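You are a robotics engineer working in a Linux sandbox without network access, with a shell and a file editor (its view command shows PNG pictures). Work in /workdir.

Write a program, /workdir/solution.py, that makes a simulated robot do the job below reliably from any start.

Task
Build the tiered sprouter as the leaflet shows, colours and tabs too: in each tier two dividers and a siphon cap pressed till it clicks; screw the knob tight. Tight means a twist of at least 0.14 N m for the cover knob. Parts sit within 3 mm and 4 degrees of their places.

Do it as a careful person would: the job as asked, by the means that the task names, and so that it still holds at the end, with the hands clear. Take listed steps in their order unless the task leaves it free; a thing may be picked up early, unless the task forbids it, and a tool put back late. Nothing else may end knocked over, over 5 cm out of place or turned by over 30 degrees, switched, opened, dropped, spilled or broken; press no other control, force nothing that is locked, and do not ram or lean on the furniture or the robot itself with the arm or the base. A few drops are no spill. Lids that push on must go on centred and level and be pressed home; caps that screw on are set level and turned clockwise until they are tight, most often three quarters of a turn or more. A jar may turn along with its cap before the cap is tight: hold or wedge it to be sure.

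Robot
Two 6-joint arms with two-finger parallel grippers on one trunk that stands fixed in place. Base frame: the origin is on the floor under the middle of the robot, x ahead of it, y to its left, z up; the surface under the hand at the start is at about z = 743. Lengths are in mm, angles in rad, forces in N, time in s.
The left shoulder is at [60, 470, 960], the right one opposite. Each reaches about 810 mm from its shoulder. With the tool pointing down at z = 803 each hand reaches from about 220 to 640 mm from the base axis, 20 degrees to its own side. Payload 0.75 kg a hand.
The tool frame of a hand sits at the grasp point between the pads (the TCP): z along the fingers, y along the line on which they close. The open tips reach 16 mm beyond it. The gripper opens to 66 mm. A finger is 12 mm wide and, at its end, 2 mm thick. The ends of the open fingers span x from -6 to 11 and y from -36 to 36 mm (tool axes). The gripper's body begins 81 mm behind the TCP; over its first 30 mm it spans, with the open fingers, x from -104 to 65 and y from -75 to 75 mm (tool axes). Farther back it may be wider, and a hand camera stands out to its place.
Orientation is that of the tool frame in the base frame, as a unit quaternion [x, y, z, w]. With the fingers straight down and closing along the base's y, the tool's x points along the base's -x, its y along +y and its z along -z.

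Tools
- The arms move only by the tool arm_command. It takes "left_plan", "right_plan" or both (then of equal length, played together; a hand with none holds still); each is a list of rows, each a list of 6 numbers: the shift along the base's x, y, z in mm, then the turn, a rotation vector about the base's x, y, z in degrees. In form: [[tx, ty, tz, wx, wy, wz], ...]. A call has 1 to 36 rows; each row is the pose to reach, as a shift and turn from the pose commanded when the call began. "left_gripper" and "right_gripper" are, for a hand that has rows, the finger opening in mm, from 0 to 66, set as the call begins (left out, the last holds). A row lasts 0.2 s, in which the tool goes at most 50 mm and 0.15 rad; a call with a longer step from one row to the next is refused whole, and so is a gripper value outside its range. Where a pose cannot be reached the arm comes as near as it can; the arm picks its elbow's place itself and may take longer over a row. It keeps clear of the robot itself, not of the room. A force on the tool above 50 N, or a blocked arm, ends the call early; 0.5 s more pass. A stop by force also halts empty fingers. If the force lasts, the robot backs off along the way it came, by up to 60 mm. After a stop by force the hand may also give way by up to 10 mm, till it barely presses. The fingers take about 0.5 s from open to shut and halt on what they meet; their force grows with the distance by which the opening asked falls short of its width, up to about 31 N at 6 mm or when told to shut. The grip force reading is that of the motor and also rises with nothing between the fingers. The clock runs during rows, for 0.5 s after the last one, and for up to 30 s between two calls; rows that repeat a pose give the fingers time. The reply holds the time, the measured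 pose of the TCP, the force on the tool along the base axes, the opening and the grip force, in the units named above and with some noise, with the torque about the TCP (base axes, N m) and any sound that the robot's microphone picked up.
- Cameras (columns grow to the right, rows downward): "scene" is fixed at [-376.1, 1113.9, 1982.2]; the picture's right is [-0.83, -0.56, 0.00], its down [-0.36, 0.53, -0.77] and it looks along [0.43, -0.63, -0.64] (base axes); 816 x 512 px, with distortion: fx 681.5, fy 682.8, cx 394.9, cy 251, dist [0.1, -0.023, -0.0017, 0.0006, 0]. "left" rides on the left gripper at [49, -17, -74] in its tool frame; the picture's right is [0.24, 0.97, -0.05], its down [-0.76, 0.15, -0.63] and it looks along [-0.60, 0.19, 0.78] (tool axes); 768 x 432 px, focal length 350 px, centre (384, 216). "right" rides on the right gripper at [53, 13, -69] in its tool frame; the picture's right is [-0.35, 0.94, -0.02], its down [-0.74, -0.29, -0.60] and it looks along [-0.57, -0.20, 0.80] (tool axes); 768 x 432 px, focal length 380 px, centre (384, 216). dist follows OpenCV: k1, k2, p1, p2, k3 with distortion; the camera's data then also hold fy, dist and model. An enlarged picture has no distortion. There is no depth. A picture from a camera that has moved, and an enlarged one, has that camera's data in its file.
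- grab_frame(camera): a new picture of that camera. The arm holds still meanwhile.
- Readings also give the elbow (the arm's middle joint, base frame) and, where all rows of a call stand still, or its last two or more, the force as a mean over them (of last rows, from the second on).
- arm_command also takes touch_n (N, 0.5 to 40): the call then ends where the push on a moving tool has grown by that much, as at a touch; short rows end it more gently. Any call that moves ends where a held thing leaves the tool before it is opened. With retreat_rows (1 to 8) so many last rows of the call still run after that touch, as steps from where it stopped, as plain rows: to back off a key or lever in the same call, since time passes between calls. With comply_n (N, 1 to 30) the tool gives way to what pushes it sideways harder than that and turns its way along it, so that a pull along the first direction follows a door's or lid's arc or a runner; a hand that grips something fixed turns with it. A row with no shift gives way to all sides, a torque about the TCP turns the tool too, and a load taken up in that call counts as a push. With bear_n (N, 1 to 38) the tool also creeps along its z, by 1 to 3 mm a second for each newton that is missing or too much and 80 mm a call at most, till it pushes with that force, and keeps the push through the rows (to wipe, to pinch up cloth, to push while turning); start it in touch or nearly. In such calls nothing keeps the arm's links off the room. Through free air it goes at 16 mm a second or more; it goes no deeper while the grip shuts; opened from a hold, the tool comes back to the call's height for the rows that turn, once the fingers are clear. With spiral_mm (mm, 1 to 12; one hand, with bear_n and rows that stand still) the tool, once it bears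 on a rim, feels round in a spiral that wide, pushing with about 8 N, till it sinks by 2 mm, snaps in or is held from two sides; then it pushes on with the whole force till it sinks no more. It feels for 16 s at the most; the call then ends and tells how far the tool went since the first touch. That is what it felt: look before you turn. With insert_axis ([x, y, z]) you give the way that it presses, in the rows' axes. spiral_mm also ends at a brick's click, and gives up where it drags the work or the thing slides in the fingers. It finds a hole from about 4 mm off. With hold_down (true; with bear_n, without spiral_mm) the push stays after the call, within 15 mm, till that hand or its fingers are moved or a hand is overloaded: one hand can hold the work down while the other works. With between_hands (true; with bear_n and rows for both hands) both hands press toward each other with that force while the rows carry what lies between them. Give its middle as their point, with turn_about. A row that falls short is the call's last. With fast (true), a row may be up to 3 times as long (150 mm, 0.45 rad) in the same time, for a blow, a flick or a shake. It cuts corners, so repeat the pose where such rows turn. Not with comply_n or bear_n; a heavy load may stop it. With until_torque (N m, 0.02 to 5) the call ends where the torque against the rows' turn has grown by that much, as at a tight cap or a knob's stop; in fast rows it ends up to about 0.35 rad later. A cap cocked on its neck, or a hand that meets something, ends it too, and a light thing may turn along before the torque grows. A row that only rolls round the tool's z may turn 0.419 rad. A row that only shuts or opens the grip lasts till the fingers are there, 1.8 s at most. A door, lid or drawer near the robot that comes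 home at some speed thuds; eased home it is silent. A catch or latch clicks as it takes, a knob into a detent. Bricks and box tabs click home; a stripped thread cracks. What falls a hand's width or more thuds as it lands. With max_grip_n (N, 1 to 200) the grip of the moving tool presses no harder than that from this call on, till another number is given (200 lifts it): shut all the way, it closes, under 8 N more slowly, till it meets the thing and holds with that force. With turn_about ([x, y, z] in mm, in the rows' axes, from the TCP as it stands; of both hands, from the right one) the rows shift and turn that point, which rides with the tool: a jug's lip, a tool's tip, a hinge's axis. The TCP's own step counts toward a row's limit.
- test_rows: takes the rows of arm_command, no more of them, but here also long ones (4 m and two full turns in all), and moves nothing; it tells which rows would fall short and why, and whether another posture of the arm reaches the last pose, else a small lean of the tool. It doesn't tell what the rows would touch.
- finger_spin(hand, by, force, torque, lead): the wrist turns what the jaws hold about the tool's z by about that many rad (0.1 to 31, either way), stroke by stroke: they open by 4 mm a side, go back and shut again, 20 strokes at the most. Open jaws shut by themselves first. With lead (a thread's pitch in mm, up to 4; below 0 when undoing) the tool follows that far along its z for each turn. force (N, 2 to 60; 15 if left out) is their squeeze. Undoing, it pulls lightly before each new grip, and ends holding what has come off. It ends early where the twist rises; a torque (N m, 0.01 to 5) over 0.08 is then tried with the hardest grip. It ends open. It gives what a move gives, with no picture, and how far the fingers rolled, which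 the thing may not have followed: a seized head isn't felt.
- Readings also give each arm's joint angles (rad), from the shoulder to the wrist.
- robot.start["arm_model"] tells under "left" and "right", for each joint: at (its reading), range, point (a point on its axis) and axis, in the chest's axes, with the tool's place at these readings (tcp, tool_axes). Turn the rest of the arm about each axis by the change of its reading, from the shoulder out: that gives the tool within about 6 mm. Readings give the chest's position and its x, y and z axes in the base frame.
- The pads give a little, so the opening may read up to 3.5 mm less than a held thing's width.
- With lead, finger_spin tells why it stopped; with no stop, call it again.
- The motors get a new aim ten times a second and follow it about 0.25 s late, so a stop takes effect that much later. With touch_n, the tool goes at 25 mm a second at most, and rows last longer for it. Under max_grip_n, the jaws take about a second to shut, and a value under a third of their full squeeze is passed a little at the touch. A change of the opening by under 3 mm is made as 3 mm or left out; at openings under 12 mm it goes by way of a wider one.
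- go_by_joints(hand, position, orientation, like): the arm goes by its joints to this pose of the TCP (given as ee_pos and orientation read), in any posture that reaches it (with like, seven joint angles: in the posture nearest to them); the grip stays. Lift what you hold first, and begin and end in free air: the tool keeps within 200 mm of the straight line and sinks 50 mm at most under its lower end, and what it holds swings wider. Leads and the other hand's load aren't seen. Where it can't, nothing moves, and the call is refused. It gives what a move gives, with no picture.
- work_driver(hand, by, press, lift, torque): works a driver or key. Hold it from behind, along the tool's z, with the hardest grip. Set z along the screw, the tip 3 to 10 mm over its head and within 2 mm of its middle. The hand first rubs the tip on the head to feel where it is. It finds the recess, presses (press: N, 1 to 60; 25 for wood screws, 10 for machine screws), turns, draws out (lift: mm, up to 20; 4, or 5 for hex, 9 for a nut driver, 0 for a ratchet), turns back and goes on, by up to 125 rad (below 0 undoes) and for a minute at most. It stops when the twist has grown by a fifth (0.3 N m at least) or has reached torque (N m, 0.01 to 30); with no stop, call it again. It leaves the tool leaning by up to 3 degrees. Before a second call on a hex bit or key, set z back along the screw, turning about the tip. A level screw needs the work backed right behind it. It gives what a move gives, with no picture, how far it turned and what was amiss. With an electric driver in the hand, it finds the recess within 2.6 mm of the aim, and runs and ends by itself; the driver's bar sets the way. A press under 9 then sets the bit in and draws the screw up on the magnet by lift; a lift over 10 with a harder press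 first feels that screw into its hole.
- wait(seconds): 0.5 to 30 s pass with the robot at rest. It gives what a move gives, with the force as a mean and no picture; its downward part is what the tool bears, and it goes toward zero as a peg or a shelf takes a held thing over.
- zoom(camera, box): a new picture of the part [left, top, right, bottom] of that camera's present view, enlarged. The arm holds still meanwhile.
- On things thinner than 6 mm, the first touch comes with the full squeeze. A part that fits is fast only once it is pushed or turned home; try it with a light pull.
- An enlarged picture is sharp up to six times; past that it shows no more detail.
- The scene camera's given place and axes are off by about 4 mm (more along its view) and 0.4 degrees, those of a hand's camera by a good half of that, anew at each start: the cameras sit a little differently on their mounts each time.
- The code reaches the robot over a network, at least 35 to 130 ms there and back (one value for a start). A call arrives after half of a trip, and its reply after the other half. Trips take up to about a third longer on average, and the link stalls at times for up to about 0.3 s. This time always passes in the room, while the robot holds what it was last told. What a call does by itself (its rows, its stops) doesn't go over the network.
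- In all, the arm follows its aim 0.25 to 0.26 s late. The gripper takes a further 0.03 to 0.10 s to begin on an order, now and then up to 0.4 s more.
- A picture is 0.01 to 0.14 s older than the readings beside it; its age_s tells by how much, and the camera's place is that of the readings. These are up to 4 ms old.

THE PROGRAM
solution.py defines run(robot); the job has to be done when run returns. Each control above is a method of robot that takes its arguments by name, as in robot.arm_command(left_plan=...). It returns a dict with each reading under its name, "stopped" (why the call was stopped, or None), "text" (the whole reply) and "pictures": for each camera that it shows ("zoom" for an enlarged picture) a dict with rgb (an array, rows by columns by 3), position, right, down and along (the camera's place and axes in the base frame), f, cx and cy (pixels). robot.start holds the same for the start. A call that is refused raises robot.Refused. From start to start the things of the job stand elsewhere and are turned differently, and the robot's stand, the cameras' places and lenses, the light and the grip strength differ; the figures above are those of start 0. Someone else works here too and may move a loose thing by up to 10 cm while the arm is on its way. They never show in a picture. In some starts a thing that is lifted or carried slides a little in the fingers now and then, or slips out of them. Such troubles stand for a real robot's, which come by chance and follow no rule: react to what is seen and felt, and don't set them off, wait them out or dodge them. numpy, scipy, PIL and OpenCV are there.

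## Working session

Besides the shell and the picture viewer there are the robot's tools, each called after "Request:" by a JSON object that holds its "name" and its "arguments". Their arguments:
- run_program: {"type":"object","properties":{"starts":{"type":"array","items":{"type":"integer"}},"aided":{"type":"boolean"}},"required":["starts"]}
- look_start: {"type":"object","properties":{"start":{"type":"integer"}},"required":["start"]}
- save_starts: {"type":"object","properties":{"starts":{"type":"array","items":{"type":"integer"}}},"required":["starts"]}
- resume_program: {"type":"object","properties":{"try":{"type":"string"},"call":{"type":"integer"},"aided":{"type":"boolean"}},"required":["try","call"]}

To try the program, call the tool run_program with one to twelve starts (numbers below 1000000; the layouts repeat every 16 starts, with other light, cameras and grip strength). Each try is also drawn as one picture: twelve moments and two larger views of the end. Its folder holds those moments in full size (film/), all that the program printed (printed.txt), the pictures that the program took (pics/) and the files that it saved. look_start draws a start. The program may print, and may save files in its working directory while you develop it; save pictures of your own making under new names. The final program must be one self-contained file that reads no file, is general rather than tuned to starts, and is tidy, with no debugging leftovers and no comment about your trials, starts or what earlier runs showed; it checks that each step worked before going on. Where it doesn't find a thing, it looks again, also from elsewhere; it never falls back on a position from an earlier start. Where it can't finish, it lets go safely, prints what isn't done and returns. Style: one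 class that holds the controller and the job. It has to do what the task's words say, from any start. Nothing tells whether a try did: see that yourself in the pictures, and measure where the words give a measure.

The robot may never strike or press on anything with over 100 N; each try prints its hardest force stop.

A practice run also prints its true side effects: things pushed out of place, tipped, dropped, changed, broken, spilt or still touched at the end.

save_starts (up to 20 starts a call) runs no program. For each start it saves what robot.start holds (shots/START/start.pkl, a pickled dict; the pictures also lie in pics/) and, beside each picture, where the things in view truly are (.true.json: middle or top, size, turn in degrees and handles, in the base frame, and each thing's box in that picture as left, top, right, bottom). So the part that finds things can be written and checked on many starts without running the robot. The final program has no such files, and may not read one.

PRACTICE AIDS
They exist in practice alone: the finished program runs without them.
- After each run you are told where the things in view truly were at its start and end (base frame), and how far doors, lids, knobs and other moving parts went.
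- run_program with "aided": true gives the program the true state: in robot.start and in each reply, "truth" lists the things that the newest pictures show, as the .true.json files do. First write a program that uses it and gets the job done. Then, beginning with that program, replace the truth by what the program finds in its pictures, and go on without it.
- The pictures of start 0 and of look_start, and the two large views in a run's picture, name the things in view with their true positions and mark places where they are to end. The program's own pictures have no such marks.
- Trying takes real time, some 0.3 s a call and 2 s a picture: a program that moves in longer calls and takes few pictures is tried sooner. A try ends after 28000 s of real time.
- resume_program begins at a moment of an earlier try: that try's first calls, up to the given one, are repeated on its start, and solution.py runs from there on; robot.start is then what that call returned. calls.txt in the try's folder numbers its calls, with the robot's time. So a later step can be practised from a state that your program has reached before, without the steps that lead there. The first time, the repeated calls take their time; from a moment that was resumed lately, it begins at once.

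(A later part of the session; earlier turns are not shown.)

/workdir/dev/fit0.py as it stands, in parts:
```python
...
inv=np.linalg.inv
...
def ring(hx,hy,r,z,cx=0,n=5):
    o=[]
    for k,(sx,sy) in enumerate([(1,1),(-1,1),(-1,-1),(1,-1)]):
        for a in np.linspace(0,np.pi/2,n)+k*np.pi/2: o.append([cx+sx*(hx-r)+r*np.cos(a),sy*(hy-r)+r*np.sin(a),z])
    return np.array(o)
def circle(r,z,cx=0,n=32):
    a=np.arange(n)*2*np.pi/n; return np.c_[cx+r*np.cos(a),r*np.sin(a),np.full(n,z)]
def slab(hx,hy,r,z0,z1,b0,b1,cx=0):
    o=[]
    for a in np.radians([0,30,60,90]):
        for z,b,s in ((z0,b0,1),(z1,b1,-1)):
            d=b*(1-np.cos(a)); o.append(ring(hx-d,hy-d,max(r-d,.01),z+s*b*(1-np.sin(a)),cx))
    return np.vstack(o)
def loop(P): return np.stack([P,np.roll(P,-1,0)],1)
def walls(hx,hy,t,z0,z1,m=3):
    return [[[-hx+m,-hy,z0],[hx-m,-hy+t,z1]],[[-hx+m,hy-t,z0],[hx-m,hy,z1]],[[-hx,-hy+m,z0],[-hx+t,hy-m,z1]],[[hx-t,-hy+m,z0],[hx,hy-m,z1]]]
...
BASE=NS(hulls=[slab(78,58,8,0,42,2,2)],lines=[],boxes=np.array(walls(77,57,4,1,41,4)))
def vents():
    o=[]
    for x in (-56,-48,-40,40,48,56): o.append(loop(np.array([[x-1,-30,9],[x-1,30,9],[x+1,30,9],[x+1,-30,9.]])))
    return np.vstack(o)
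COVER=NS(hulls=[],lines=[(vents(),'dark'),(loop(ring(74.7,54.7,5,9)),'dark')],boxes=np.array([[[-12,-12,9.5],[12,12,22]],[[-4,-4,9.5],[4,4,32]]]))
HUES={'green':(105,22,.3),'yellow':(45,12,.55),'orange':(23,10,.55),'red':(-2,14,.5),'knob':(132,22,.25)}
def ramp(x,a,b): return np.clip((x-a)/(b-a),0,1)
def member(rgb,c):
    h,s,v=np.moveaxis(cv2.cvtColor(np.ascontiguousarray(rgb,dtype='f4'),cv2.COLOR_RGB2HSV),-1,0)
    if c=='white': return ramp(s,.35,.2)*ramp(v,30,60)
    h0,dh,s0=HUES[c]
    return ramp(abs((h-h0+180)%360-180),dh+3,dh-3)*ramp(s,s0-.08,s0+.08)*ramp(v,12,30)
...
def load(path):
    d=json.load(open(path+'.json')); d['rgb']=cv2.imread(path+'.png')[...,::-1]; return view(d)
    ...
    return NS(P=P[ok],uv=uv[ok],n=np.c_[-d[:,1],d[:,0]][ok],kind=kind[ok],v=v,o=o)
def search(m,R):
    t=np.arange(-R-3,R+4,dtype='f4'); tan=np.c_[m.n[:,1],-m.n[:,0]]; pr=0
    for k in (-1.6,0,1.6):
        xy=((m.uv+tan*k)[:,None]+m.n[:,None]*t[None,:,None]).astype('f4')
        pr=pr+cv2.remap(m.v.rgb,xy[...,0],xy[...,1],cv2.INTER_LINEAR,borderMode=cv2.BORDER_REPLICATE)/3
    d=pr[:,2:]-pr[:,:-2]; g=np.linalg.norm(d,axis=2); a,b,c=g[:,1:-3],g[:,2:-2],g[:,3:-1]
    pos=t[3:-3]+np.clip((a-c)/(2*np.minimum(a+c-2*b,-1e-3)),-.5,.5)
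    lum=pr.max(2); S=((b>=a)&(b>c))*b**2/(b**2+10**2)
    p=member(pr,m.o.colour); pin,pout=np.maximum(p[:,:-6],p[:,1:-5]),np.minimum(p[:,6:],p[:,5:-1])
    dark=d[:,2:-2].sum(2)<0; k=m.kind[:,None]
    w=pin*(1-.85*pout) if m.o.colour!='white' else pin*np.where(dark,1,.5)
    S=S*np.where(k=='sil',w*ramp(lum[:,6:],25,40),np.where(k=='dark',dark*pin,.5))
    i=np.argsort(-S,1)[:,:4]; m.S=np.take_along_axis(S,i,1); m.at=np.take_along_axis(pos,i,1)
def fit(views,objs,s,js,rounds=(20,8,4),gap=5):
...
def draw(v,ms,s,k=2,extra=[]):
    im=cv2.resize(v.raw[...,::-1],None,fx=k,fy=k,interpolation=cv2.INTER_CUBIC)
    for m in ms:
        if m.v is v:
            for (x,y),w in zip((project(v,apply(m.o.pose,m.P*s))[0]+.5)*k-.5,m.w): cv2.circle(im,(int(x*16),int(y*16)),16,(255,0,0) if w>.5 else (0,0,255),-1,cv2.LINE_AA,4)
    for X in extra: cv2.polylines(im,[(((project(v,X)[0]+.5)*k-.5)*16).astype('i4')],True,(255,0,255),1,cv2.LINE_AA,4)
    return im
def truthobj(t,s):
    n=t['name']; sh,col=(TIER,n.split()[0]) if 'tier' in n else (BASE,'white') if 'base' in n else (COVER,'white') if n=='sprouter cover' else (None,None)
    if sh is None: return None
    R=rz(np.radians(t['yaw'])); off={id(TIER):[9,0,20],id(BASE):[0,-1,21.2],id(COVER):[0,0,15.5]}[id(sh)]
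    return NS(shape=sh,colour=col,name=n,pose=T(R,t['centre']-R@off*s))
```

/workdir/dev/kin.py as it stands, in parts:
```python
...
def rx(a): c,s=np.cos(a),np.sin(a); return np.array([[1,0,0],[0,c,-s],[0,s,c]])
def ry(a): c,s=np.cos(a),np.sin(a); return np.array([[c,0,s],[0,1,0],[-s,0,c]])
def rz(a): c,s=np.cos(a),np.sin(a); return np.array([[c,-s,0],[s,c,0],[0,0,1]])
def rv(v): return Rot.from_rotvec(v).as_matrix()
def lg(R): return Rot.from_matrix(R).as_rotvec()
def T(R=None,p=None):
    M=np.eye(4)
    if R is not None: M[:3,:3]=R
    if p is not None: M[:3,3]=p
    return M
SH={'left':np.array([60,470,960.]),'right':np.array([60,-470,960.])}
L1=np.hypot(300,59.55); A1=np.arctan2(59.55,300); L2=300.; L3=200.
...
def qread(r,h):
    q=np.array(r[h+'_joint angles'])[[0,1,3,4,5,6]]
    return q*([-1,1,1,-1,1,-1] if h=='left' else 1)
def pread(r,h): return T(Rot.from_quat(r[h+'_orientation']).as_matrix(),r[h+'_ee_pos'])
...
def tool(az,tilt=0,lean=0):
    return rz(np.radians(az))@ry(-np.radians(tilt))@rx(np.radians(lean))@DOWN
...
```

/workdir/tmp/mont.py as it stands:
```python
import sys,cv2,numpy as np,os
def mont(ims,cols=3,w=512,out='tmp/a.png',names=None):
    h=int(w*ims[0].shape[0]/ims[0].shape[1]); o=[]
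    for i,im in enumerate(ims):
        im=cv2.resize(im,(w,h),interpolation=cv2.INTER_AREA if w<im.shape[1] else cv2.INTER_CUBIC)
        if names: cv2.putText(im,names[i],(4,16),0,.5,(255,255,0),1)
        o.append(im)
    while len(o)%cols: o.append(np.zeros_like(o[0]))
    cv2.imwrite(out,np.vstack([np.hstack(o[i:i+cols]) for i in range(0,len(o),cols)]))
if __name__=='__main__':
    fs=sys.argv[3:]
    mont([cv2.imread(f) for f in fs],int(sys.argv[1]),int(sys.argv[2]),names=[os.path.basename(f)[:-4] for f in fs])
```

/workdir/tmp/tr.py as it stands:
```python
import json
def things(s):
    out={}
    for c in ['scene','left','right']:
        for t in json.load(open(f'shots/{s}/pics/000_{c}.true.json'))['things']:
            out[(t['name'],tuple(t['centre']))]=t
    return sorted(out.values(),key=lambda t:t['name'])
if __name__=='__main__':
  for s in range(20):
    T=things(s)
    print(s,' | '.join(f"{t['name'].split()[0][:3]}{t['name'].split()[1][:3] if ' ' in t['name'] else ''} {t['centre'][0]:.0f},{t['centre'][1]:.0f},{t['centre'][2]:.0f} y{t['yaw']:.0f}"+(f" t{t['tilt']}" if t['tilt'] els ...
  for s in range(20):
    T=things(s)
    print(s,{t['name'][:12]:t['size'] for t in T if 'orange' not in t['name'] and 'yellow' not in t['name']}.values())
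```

View /workdir/tmp/a.png

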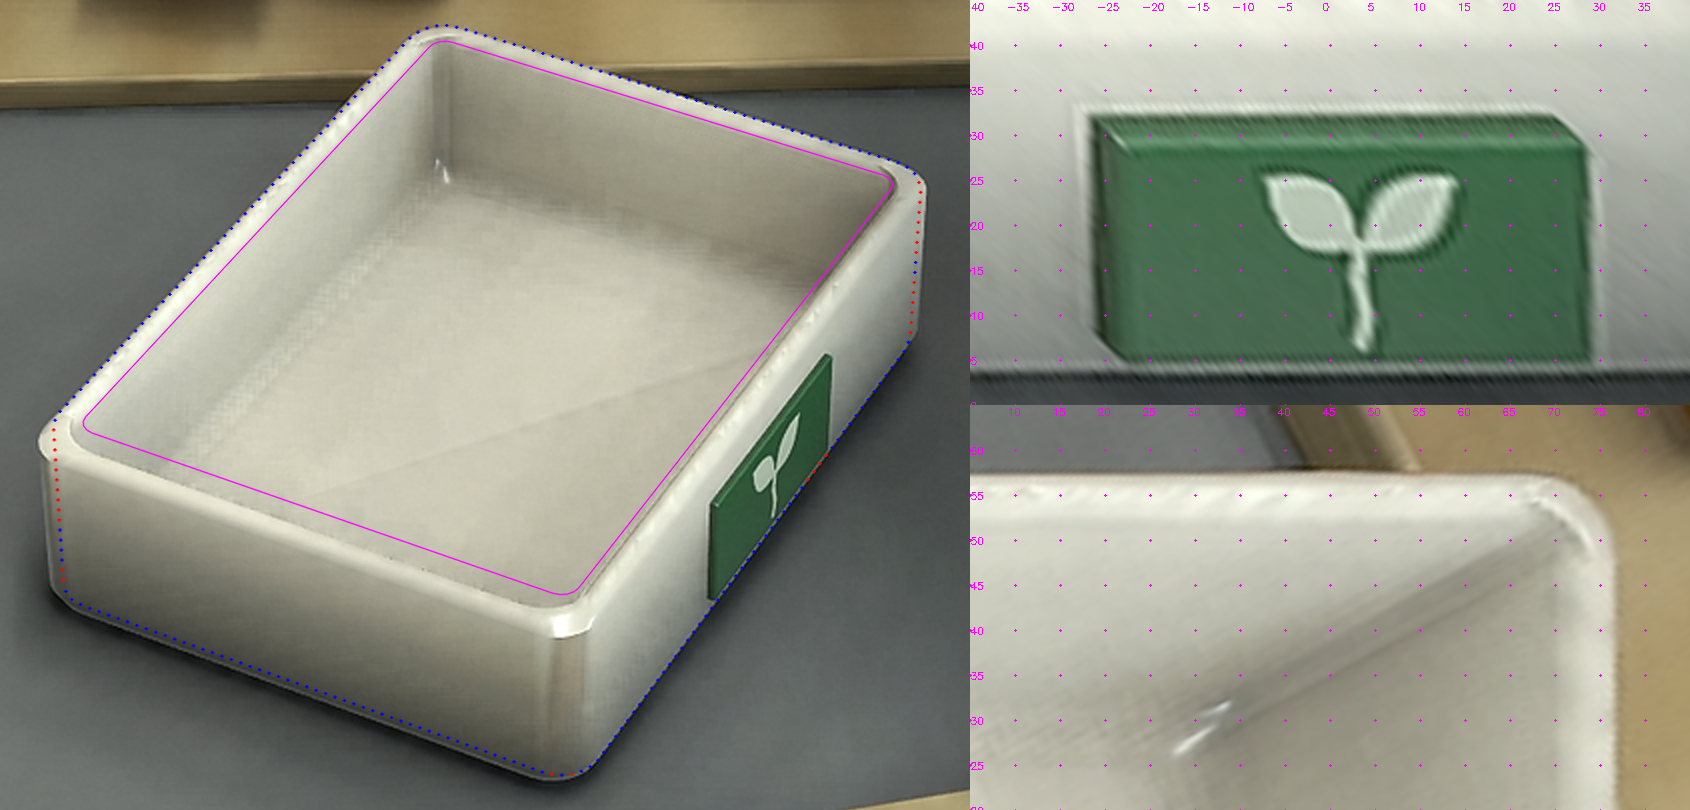

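```bash
cd /workdir && python3 - <<'E'
s=open('dev/fit0.py').read()
a=s.index('TIER=NS'); b=s.index('def vents')
s=s[:a]+'''def ribs():
    o=[]
    for x in (-24,24):
        for y in (-46.6,46.6):
            for k in (-1,1): o.append(loop(np.array([[x+k*2.4,y,8],[x+k*5.5,y,8],[x+k*5.5,y,26],[x+k*4,y,26],[x+k*2.4,y,24]])))
    return np.vstack(o)
TIER=NS(hulls=[slab(75,55,6,6,40,1,1),slab(71.7,51.7,2,0,8,1.5,.1),slab(10,20,1.5,31,35,1.5,1.5,83)],lines=[(loop(circle(2,22,50))[::-1,::-1][::-1,::-1],'hole')],
   boxes=np.array(walls(74.4,54.4,1.5,6.6,39.5)+[[[-72,-52,6.5],[72,52,7.8]],[[-70.5,-50.5,.8],[70.5,50.5,7.8]],[[74,-19.3,31.6],[92.3,19.3,34.4]]]))
BASE=NS(hulls=[slab(78,58,6,0,42,1.5,1.5)],lines=[],boxes=np.array(walls(77,57,4,1,41,4)))
'''+s[b:]
s=s.replace("w=pin*(1-.85*pout) if","cs=np.cumsum(np.pad(p,((0,0),(4,3)),'edge'),1); step=(cs[:,6:-7]-cs[:,:-13]-cs[:,13:]+cs[:,7:-6])/6\n    w=pin*(.05+.95*np.maximum(step,0)**2) if")
s=s.replace("np.where(k=='dark',dark*pin,.5))","np.where(k=='dark',dark*pin,np.where(k=='hole',(1-p[:,1:-5])*p[:,5:-1],.5)))")
s=s.replace("o.append(loop(np.array([[x-1,-30,9],[x-1,30,9],[x+1,30,9],[x+1,-30,9.]])))","o.append(loop(np.array([[x-1,-30,10],[x-1,30,10],[x+1,30,10],[x+1,-30,10.]])))").replace("ring(74.7,54.7,5,9)","ring(74.8,54.8,6,10)").replace("-12,9.5","-12,10.5")
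open('dev/fit0.py','w').write(s)
E
cat > tmp/kerr.py <<'E'
import sys; sys.path[:0]=['tmp','dev']
from fit0 import *
from tr import things
from mont import mont
import glob
np.set_printoptions(precision=2,suppress=True,linewidth=200)
SC=[1.0, 1.075, 1.054, 1.047, 1.047, 1.03, 1.079, 1.012, 1.037, 1.033, 1.035, 0.965, 0.97, 0.953, 0.972, 1.03]
st=int(sys.argv[1]); s=SC[st]; run=f'runs/006_start{st}'
O=[o for o in (truthobj(t,s) for t in things(st)) if o]
L=[e for e in pickle.load(open(run+'/log.pkl','rb')) if 'pic' in e]; F=sorted(glob.glob(run+'/pics/*.png'))[3:]
V=[]; rng=np.random.default_rng(0)
for e,f in zip(L,F):
    v=load(f[:-4]); v.read=v.pose.copy(); v.h=e['pic']; v.tool=pread(e['r'],v.h); v.q=qread(e['r'],v.h); best=None
    for o in O: o.J=np.zeros((6,6))
    r=v.read[:3,3]-v.tool[:3,3]; J=np.eye(6); J[:3,3:]=np.cross(np.eye(3),r).T; v.J=J*[3,3,3,.04,.04,.04]
    for k in range(14):
        d=v.J@rng.normal(0,.8,6)*(k>0); v.pose=T(rv(d[3:])@v.read[:3,:3],v.read[:3,3]+d[:3])
        _,ms,H=fit([v],O,s,np.zeros(6),(24,12,5),8); sc=sum((m.w*np.exp(-m.e**2/2)).sum() for m in ms)
        if best is None or sc>best[0]: best=(sc,v.pose.copy())
    v.pose=best[1]; V.append(v)
n=6*len(V)+4*len(O)+1
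for i,v in enumerate(V): v.J=np.zeros((6,n)); v.J[:,6*i:6*i+6]=np.diag([10,10,10,.05,.05,.05])
for i,o in enumerate(O): o.J=np.zeros((6,n)); o.J[[0,1,2,5],6*len(V)+4*i+np.arange(4)]=[.3,.3,.3,.005]
js=np.zeros(n); js[-1]=.001
s,ms,H=fit(V,O,s,js,(6,4),6); C=inv(H)
mont([draw(v,ms,s) for v in V[::3]][:12],3,560)
out=[]
for i,v in enumerate(V):
    M=v.pose@inv(v.read)@v.tool; out.append(dict(h=v.h,q=v.q,tool=v.tool,true=M,cam=v.pose,read=v.read,C=C[6*i:6*i+6,6*i:6*i+6]*np.outer(*[[10,10,10,.05,.05,.05]]*2)))
    if len(sys.argv)>2: print(v.h[0],v.q,M[:3,3]-v.tool[:3,3],np.degrees(lg(M[:3,:3]@v.tool[:3,:3].T)),np.degrees(lg(v.tool[:3,:3].T@M[:3,:3])))
pickle.dump(out,open(f'tmp/kerr{st}.pkl','wb'))
E
time python3 tmp/kerr.py 1 v; cp tmp/a.png tmp/b.png; for s in 0 2 13; do python3 tmp/kerr.py $s; done
```

```text
l [-0.79  0.04  1.89 -0.02  1.24 -0.  ] [ -4.85 -10.46   1.39] [-1.79 -1.89  0.82] [-0.05 -2.62 -0.76]
l [-0.79  0.04  1.89 -0.02  1.24 -0.  ] [ -5.63 -14.34   6.76] [-0.75 -1.45  1.1 ] [-0.46 -1.58 -1.08]
l [-0.79  0.04  1.89 -0.02  1.24 -0.  ] [ -5.82 -11.83   4.77] [-1.47 -1.59  1.12] [-0.05 -2.19 -1.08]
l [-0.79  0.04  1.89 -0.02  1.24 -0.  ] [-6.53 -9.63 -0.95] [-2.03 -2.15  0.97] [-0.05 -2.98 -0.91]
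l [-0.77  0.21  1.89 -0.02  1.05  0.02] [-5.82 -9.91 -0.59] [-1.95 -2.14  0.89] [-0.13 -2.91 -0.83]
l [-0.89  0.26  1.78 -0.    1.09 -1.15] [ -1.49 -10.12   3.49] [-1.59 -1.5   0.74] [ 1.92 -1.05 -0.74]
l [-0.89  0.42  1.54  0.02  1.18 -2.2 ] [ 1.77 -5.29  0.32] [-1.78 -1.5   0.68] [ 1.9   1.32 -0.73]
l [-0.67  0.28  1.76 -0.02  1.13  1.17] [-5.91 -6.67 -0.35] [-1.52 -1.8   0.69] [-2.13 -1.03 -0.65]
l [-0.69  0.44  1.51  0.    1.23  2.19] [-4.43 -2.69 -0.31] [-1.44 -1.52  0.68] [-1.8   1.06 -0.67]
l [-0.78  0.56  1.33 -0.02  1.59  0.01] [-3.92 -9.32 -3.5 ] [-1.69 -2.08  0.76] [ 0.01 -2.68 -0.75]
l [-0.76 -0.05  2.45 -0.09  0.33  0.11] [-4.96 -9.94  3.89] [-1.97 -2.06  0.54] [-0.28 -2.86 -0.41]
l [-1.12  0.3   1.84  0.42  1.18 -0.53] [ -7.59 -12.47  -2.41] [-2.59 -0.79 -0.28] [ 1.26 -2.31 -0.7 ]
l [-0.43  0.32  1.82 -0.46  1.2   0.56] [-1.75 -5.73 -1.27] [-0.35 -2.2   1.46] [-1.3  -2.27 -0.52]
l [-0.81 -0.12  1.83 -0.03  1.45 -0.03] [-7.17 -8.83 -1.69] [-2.2  -2.07  1.01] [ 0.12 -3.05 -0.93]
l [-0.98  0.69  0.8  -0.02  1.66 -0.01] [ -4.86 -10.22   1.65] [-2.26 -1.16  0.87] [ 0.33 -2.53 -0.81]
l [-0.97  0.95  0.59 -0.02  1.62  0.  ] [ -6.61 -10.8    0.79] [-2.08 -1.5   0.95] [-0.05 -2.58 -0.9 ]
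l [-0.97  0.49  1.67 -0.04  0.58  0.04] [ -5.98 -10.12   5.08] [-2.3  -1.14  0.58] [ 0.11 -2.56 -0.62]
r [ 0.59 -0.07  1.97  0.01  1.26 -0.  ] [-7.64  2.46  4.75] [ 1.96 -0.41 -0.74] [-1.4  -1.44  0.72]
r [ 0.59 -0.07  1.96  0.01  1.26 -0.  ] [-8.21  1.38  3.91] [ 2.23 -0.61 -0.57] [-1.51 -1.76  0.55]
r [ 0.59 -0.07  1.96  0.01  1.26 -0.  ] [-7.47  2.49  4.85] [ 1.97 -0.35 -0.75] [-1.44 -1.4   0.73]
r [ 0.6  -0.07  1.96  0.01  1.26 -0.  ] [-5.97  1.99  4.79] [ 2.08  0.   -0.7 ] [-1.73 -1.17  0.68]
r [ 0.58  0.1   2.02  0.01  1.01 -0.02] [-5.06  1.26  4.37] [ 1.93 -0.07 -1.07] [-1.55 -1.15  1.07]
r [ 0.52  0.14  1.94  0.02  1.07 -1.13] [-1.78 -1.55  5.38] [ 2.14  0.01 -1.07] [ 0.15 -2.15  1.04]
r [ 0.53  0.24  1.81  0.01  1.13 -2.15] [ 2.41 -0.59  4.01] [ 2.    0.19 -0.97] [ 1.72 -1.08  0.91]
r [ 0.66  0.12  1.97 -0.01  1.06  1.11] [-6.42  6.94  4.19] [ 1.41 -0.55 -1.38] [-1.5   0.12  1.4 ]
r [ 0.67  0.21  1.84 -0.01  1.11  2.16] [-0.82  5.16  4.9 ] [ 2.47  0.09 -0.91] [-0.09  2.47  0.9 ]
r [ 0.58  0.45  1.54  0.    1.5  -0.01] [-4.29  2.04  4.28] [ 2.27  0.17 -0.93] [-2.17 -1.13  0.19]
r [ 0.58 -0.23  2.56  0.03  0.39 -0.04] [-4.61 -1.72  4.23] [ 1.66 -0.22 -1.44] [-0.55 -1.12  1.82]
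r [ 0.19  0.23  1.95  0.44  1.18 -0.61] [-0.14 -2.5   6.21] [ 1.65 -0.8  -1.54] [-0.93 -2.09  0.71]
r [ 0.98  0.2   1.97 -0.43  1.18  0.58] [-10.6    1.46   0.11] [ 1.76  0.79 -0.58] [-1.9  -0.07  0.66]
r [ 0.62 -0.21  1.89  0.    1.48  0.02] [-5.93  2.5   5.96] [ 2.19  0.36 -0.38] [-2.01 -0.94  0.35]
r [0.86 0.45 1.19 0.01 1.51 0.01] [-6.8   1.42  5.82] [ 1.91  0.66 -0.34] [-1.75 -1.01  0.33]
r [ 0.85  0.61  1.19  0.01  1.34 -0.01] [-5.36  0.98  4.85] [ 1.98  0.66 -0.66] [-1.8  -1.08  0.65]
r [ 0.85  0.27  1.96  0.03  0.5  -0.04] [-4.13 -2.29  4.48] [ 1.73  0.3  -1.35] [-0.7  -1.14  1.76]
real	0m20.386s
user	0m20.982s
sys	0m0.235s
```

View /workdir/tmp/b.png

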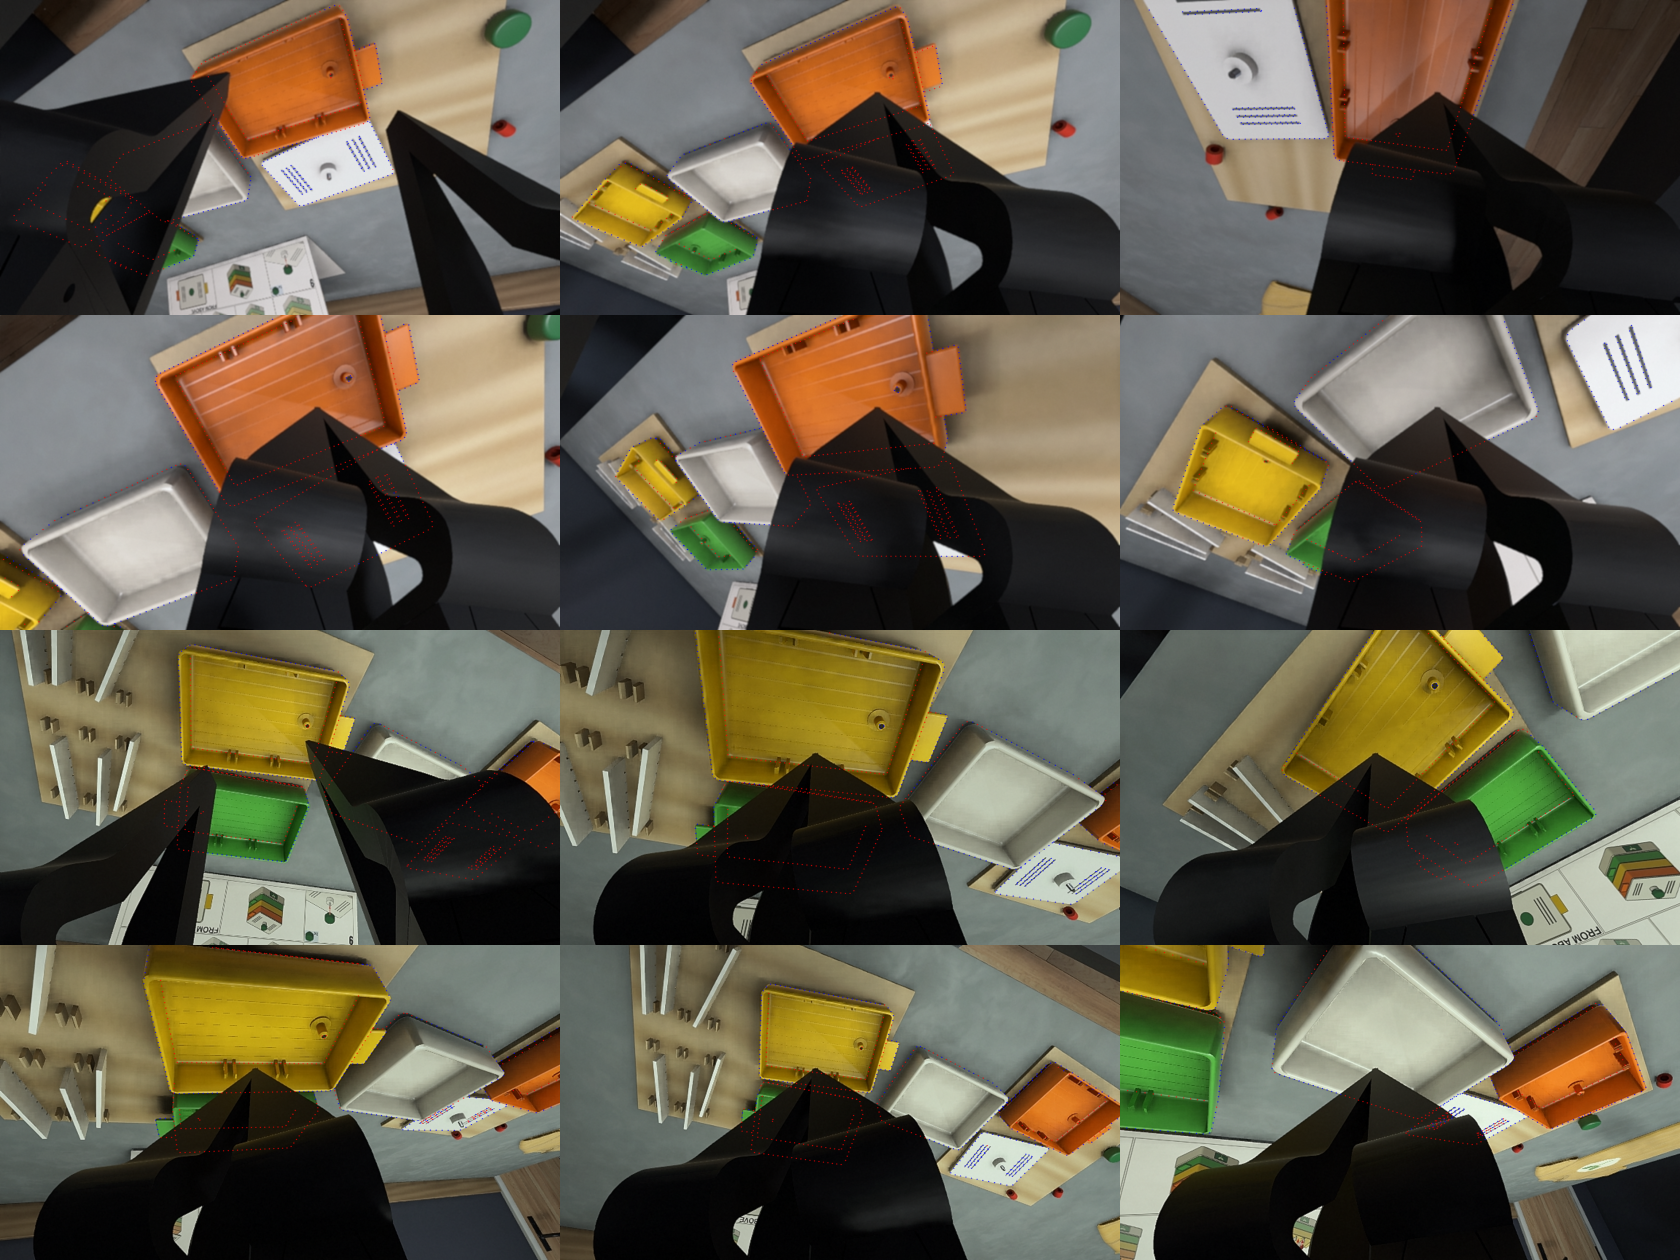

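```bash
cd /workdir && python3 - <<'E'
s=open('dev/fit0.py').read()
a=s.index('def search'); b=s.index('def fit')
s=s[:a]+'''def purity(rgb,c):
    h,s,v=np.moveaxis(cv2.cvtColor(np.ascontiguousarray(rgb,dtype='f4'),cv2.COLOR_RGB2HSV),-1,0)
    if c=='white': return np.log(v+20)*.5-s
    h0,dh,s0=HUES[c]
    return s*v/(v+10)*ramp(abs((h-h0+180)%360-180),dh+14,dh-6)
def search(m,R):
    t=np.arange(-R-6,R+7,dtype='f4'); tan=np.c_[m.n[:,1],-m.n[:,0]]; pr=0
    for k in (-1.6,0,1.6):
        xy=((m.uv+tan*k)[:,None]+m.n[:,None]*t[None,:,None]).astype('f4')
        pr=pr+cv2.remap(m.v.rgb,xy[...,0],xy[...,1],cv2.INTER_LINEAR,borderMode=cv2.BORDER_REPLICATE)/3
    def at(a,k): return a[:,6+k:7+k+2*R]
    d=np.gradient(pr,axis=1)*2; g=np.linalg.norm(d,axis=2); a,b,c=at(g,-1),at(g,0),at(g,1)
    pos=t[6:-6]+np.clip((a-c)/(2*np.minimum(a+c-2*b,-1e-3)),-.5,.5)
    lum=pr.max(2); S=((b>=a)&(b>c))*b**2/(b**2+10**2)
    p=member(pr,m.o.colour); pin=np.maximum(at(p,-4),at(p,-2)); q=purity(pr,m.o.colour)
    step=sum(w*(at(q,-k)-at(q,k)) for k,w in zip(range(1,7),(.25,.25,.2,.1,.1,.1)))
    dark=at(d,0).sum(2)<0; k=m.kind[:,None]
    w=pin*np.clip(step/np.maximum(step.max(1,keepdims=True)*.8,.15),.1,1)**2
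    S=S*np.where(k=='sil',w*ramp(at(lum,3),25,40),np.where(k=='dark',dark*pin,np.where(k=='hole',ramp(at(q,2)-at(q,-2),.1,.3),.5)))
    i=np.argsort(-S,1)[:,:4]; m.S=np.take_along_axis(S,i,1); m.at=np.take_along_axis(pos,i,1)
def twist(axis,point,p): return np.r_[np.cross(axis,p-point),axis]
def armJ(h,q,p):
    B=rz(q[0]); el=SH[h]+B@ry(q[1]+A1)@[0,0,L1]; F=B@ry(q[1]+q[2]-np.pi/2); w=el+F[:,0]*L2; G=F@rx(q[3])@ry(q[4])
    return np.array([twist(a,o,p) for a,o in [(B[:,2],SH[h]),(B[:,1],SH[h]),(B[:,1],el),(F[:,0],w),(G[:,1],w),(G[:,0],w)]]).T,el,w,G[:,0]
def gravity(h,q):
    _,el,w,z=armJ(h,q,np.zeros(3)); t=np.zeros(6)
    for p,m,n in [((SH[h]+2*el)/3,.8,2),((el+w)/2,.75,3),(w+z*80,.6,6)]: t[:n]-=armJ(h,q,p)[0][2,:n]*m*9.81e-3
    return t
'''+s[b:]
s=s.replace("'yellow':(45,12,.55),'orange':(23,10,.55)","'yellow':(46,12,.45),'orange':(22,11,.45)")
open('dev/fit0.py','w').write(s)
E
for s in 0 1; do python3 tmp/kerr.py $s & done; wait;  for s in 2 13; do python3 tmp/kerr.py $s & done; wait
cat > tmp/kreg.py <<'E'
import sys; sys.path[:0]=['tmp','dev']
from fit0 import *
np.set_printoptions(precision=1,suppress=True,linewidth=200)
for name in ['joints','joints+base','joints+base+sag','joints@tcp+base+sag']:
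 print(name)
 for st in (0,1,2,13):
  D=pickle.load(open(f'tmp/kerr{st}.pkl','rb'))
  for h in SH:
    A=[];y=[];Cs=[]
    for d in D:
        if d['h']!=h: continue
        p=d['read'][:3,3]; R=d['tool'][:3,:3]; Jq=armJ(h,d['q'],p)[0]; Z=np.zeros((3,3))
        cols=[Jq*np.radians(1),np.block([[R,Z],[Z,R*np.radians(1)]])]; sg=[3]*6+[2.5]*3+[.3]*3
        if 'base' in name: cols.append(np.eye(6)[:,:3]); sg+=[20]*3
        if 'sag' in name: cols.append((Jq*gravity(h,d['q']))[:,1:5]*np.radians(1)); sg+=[.3,.5,2,2]
        if 'tcp' in name: cols.append(np.array([twist(Jq[3:,k],d['tool'][:3,3],p) for k in (3,4)]).T*np.radians(1)); sg+=[3,3]
        A.append(np.hstack(cols)); y.append(np.r_[d['cam'][:3,3]-p,lg(d['cam'][:3,:3]@d['read'][:3,:3].T)]); Cs.append(inv(d['C']+np.diag([.5]*3+[.002]*3)**2))
    w=np.ones(len(A))
    for it in range(10):
        x=np.linalg.solve(sum(k*a.T@c@a for k,a,c in zip(w,A,Cs))+np.diag(1/np.array(sg)**2),sum(k*a.T@c@b for k,a,c,b in zip(w,A,Cs,y)))
        r=np.array([b-a@x for a,b in zip(A,y)]); m=np.array([e@c@e for e,c in zip(r,Cs)]); w=1/(1+m/12)
    print(st,h[0],np.median(m).round(1),np.median(abs(r[:,:3]),0),np.degrees(np.median(abs(r[:,3:]),0)).round(2).tolist(),x[:6],x[6:12],x[12:])
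E
python3 tmp/kreg.py
```

```text
joints
0 l 9.1 [1.6 1.8 1.1] [0.22, 0.46, 0.08] [-0.6 -1.5  1.7  0.6 -2.2 -2.2] [ 1.9 -0.2  2.7  0.1 -0.2 -0. ] []
0 r 3.3 [0.7 1.1 0.6] [0.16, 0.18, 0.11] [ 0.   0.   0.  -0.2  0.1 -0.9] [ 1.5  2.   0.9  0.1 -0.1 -0. ] []
1 l 7.9 [1.2 1.2 0.6] [0.13, 0.25, 0.08] [-0.8 -0.8  1.1 -0.  -2.5 -1.5] [-0.2 -4.5  0.9  0.  -0.5  0. ] []
1 r 6.6 [1.4 0.5 0.8] [0.09, 0.13, 0.07] [-0.4 -0.6  0.6  1.8 -1.  -0.2] [ 4.8  1.9 -4.   0.1 -0.2 -0. ] []
2 l 6.4 [1.1 0.9 0.6] [0.19, 0.27, 0.08] [-0.5  0.   0.1  1.  -0.1 -0.8] [-0.5 -0.7 -3.1 -0.3 -0.  -0. ] []
2 r 14.0 [1.1 2.6 1.4] [0.37, 0.28, 0.19] [-0.8 -0.6  0.7  2.3 -0.7 -1. ] [ 2.4  2.4 -1.3  0.  -0.3 -0. ] []
13 l 15.1 [2.4 1.5 3.3] [0.38, 0.56, 0.19] [-1.   1.3 -1.8  3.7  2.3 -0.3] [-0.6 -2.   0.7 -0.8 -0.1  0. ] []
13 r 4.7 [1.5 1.3 1.2] [0.23, 0.29, 0.09] [ 0.1  0.8 -1.1 -1.4  2.1 -2. ] [-2.8  0.3  1.2  0.  -0.  -0. ] []
joints+base
0 l 5.7 [1.8 1.  1.4] [0.15, 0.52, 0.05] [-0.3 -0.7 -0.1  0.7 -1.4 -1.9] [ 1.3  0.2 -0.8  0.1 -0.1 -0. ] [-7.5  0.6 -5.7]
0 r 2.2 [0.6 0.7 0.3] [0.15, 0.14, 0.1] [ 0.2 -0.3  0.2 -0.1  0.4 -0.7] [ 1.6  2.3 -0.6  0.1 -0.2 -0. ] [ 2.2 -0.3 -3.4]
1 l 1.5 [0.4 0.4 0.6] [0.08, 0.1, 0.05] [ 0.1 -0.1 -0.3  0.2 -2.1 -0.7] [-1.8 -3.5 -0.6  0.1 -0.2  0. ] [-10.5  -0.1  -3.5]
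1 r 4.2 [1.4 0.6 0.8] [0.1, 0.22, 0.07] [-0.5  0.  -0.3  1.8 -0.9 -0.4] [ 3.8  1.9 -3.3  0.1 -0.  -0. ] [-4.9 -2.1  0.7]
2 l 5.2 [1.3 0.9 0.4] [0.16, 0.26, 0.09] [-0.2  0.  -0.2  1.   0.2 -0.5] [-0.6 -0.5 -4.2 -0.3  0.  -0. ] [-2.2 -1.4 -2.8]
2 r 13.2 [0.7 2.1 0.9] [0.29, 0.26, 0.18] [-1.1 -0.  -0.4  2.3 -0.4 -1.3] [ 2.   2.5 -2.7  0.1 -0.3 -0. ] [-4.8 -0.4 -2.5]
13 l 18.3 [2.6 1.4 2.1] [0.4, 0.47, 0.19] [-0.9 -0.4 -0.4  3.9  2.6 -0.3] [ 0.1 -2.  -1.4 -0.5 -0.2  0. ] [ 5.1 -5.6 -8.7]
13 r 6.2 [1.2 1.  1.1] [0.21, 0.34, 0.1] [ 0.3  0.4 -0.2 -1.4  1.8 -1.9] [-1.8  0.4  0.8 -0.  -0.2 -0. ] [4.6 1.8 1.3]
joints+base+sag
0 l 5.6 [1.7 1.  1.4] [0.16, 0.52, 0.06] [-0.3 -0.9  0.1  0.6 -1.3 -1.9] [ 1.3  0.2 -0.6  0.  -0.1 -0. ] [-6.9  0.4 -6.   0.  -0.   0.5 -0. ]
0 r 2.2 [0.6 0.6 0.5] [0.12, 0.12, 0.09] [ 0.2 -0.8  0.7 -0.1  0.5 -0.7] [ 1.4  2.4 -1.9  0.1 -0.1 -0. ] [ 3.   0.2 -5.7  0.  -0.1 -0.3 -0.5]
1 l 1.4 [0.5 0.4 0.6] [0.08, 0.11, 0.05] [ 0.1 -0.1 -0.1  0.2 -2.1 -0.7] [-1.9 -3.5 -0.7  0.1 -0.2  0. ] [-10.6   0.   -3.7   0.   -0.1  -0.1  -0.1]
1 r 3.9 [1.4 0.6 0.8] [0.08, 0.22, 0.06] [-0.5 -0.  -0.2  1.8 -0.9 -0.4] [ 3.9  1.9 -3.   0.1 -0.1 -0. ] [-4.6 -2.   0.9  0.  -0.   0.4  0.2]
2 l 5.2 [1.2 0.8 0.5] [0.14, 0.22, 0.07] [-0.2 -0.1 -0.5  1.   0.2 -0.6] [-0.7 -0.6 -4.9 -0.3  0.1 -0. ] [-2.4 -1.3 -3.8  0.   0.1 -1.2  0.1]
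2 r 10.8 [1.2 1.7 0.6] [0.35, 0.36, 0.17] [-1.1 -1.4  0.9  2.3  0.  -1.3] [ 1.9  2.7 -3.5  0.2 -0.2 -0. ] [-3.4  0.5 -7.7  0.1 -0.4 -0.4  0.2]
13 l 17.8 [2.6 1.4 2.1] [0.39, 0.51, 0.17] [-0.9 -0.2 -1.2  4.   2.6 -0.2] [-0.  -1.7 -1.9 -0.5 -0.2  0. ] [ 4.2 -5.9 -9.4 -0.   0.3 -0.7  0.4]
13 r 6.4 [1.4 0.9 1.2] [0.19, 0.31, 0.1] [ 0.3  0.6 -0.2 -1.4  1.9 -1.9] [-1.8  0.4 -0.  -0.  -0.2 -0. ] [ 4.3  1.6  0.5 -0.  -0.1  0.  -0.7]
joints@tcp+base+sag
0 l 4.9 [1.6 0.5 1.5] [0.14, 0.49, 0.04] [-0.3 -1.5  0.7  0.6 -1.9 -1.9] [ 1.4  0.2  0.3  0.1 -0.1 -0. ] [-7.6  0.9 -7.4  0.  -0.2  0.3  0.2  0.1  0.8]
0 r 1.8 [0.5 0.6 0.3] [0.12, 0.11, 0.09] [ 0.3 -1.4  1.1 -0.2 -0.1 -0.7] [ 1.7  2.4 -1.3  0.1 -0.2 -0. ] [ 3.1  0.3 -6.   0.1 -0.2 -0.3 -0.2  0.   0.7]
1 l 1.3 [0.4 0.4 0.5] [0.09, 0.07, 0.05] [ 0.  -0.3 -0.   0.3 -2.3 -0.8] [-1.8 -3.5 -0.3  0.1 -0.3  0. ] [-10.9   0.2  -3.7   0.   -0.1  -0.2   0.1  -0.1   0.3]
1 r 4.1 [1.1 0.7 0.8] [0.1, 0.21, 0.05] [-0.6  0.1 -0.4  2.2 -0.8 -0.4] [ 3.9  1.8 -3.   0.1 -0.1 -0. ] [-4.7 -2.9  0.8 -0.  -0.   0.3  0.2 -0.5 -0.1]
2 l 2.6 [1.6 0.7 0.3] [0.11, 0.28, 0.11] [-0.1  0.1 -0.4 -0.1  0.2 -0.6] [-0.5 -0.7 -4.9 -0.3  0.   0. ] [-1.2  1.4 -4.   0.  -0.  -1.4 -0.2  1.3  0.1]
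2 r 9.2 [1.9 1.7 0.7] [0.37, 0.44, 0.17] [-1.2 -0.6  0.2  3.1  0.5 -1.4] [ 1.8  2.8 -4.5  0.1 -0.2 -0. ] [-2.8 -0.3 -5.8  0.1 -0.3 -0.4 -0.2 -1.  -0.7]
13 l 7.1 [2.  0.8 1.3] [0.32, 0.43, 0.18] [-0.7  0.  -1.3  2.2  2.  -0.2] [ 0.9 -1.3 -0.6 -0.4 -0.4  0. ] [  2.5  -1.4 -11.3  -0.1   0.2  -1.2   0.2   2.2   1. ]
13 r 5.2 [1.1 0.6 1. ] [0.13, 0.26, 0.08] [ 0.2  1.1 -0.6 -0.8  2.2 -1.8] [-1.6  0.4 -0.3 -0.  -0.3 -0. ] [ 5.   0.5  1.  -0.1  0.  -0.  -1.1 -0.7 -0.5]
```

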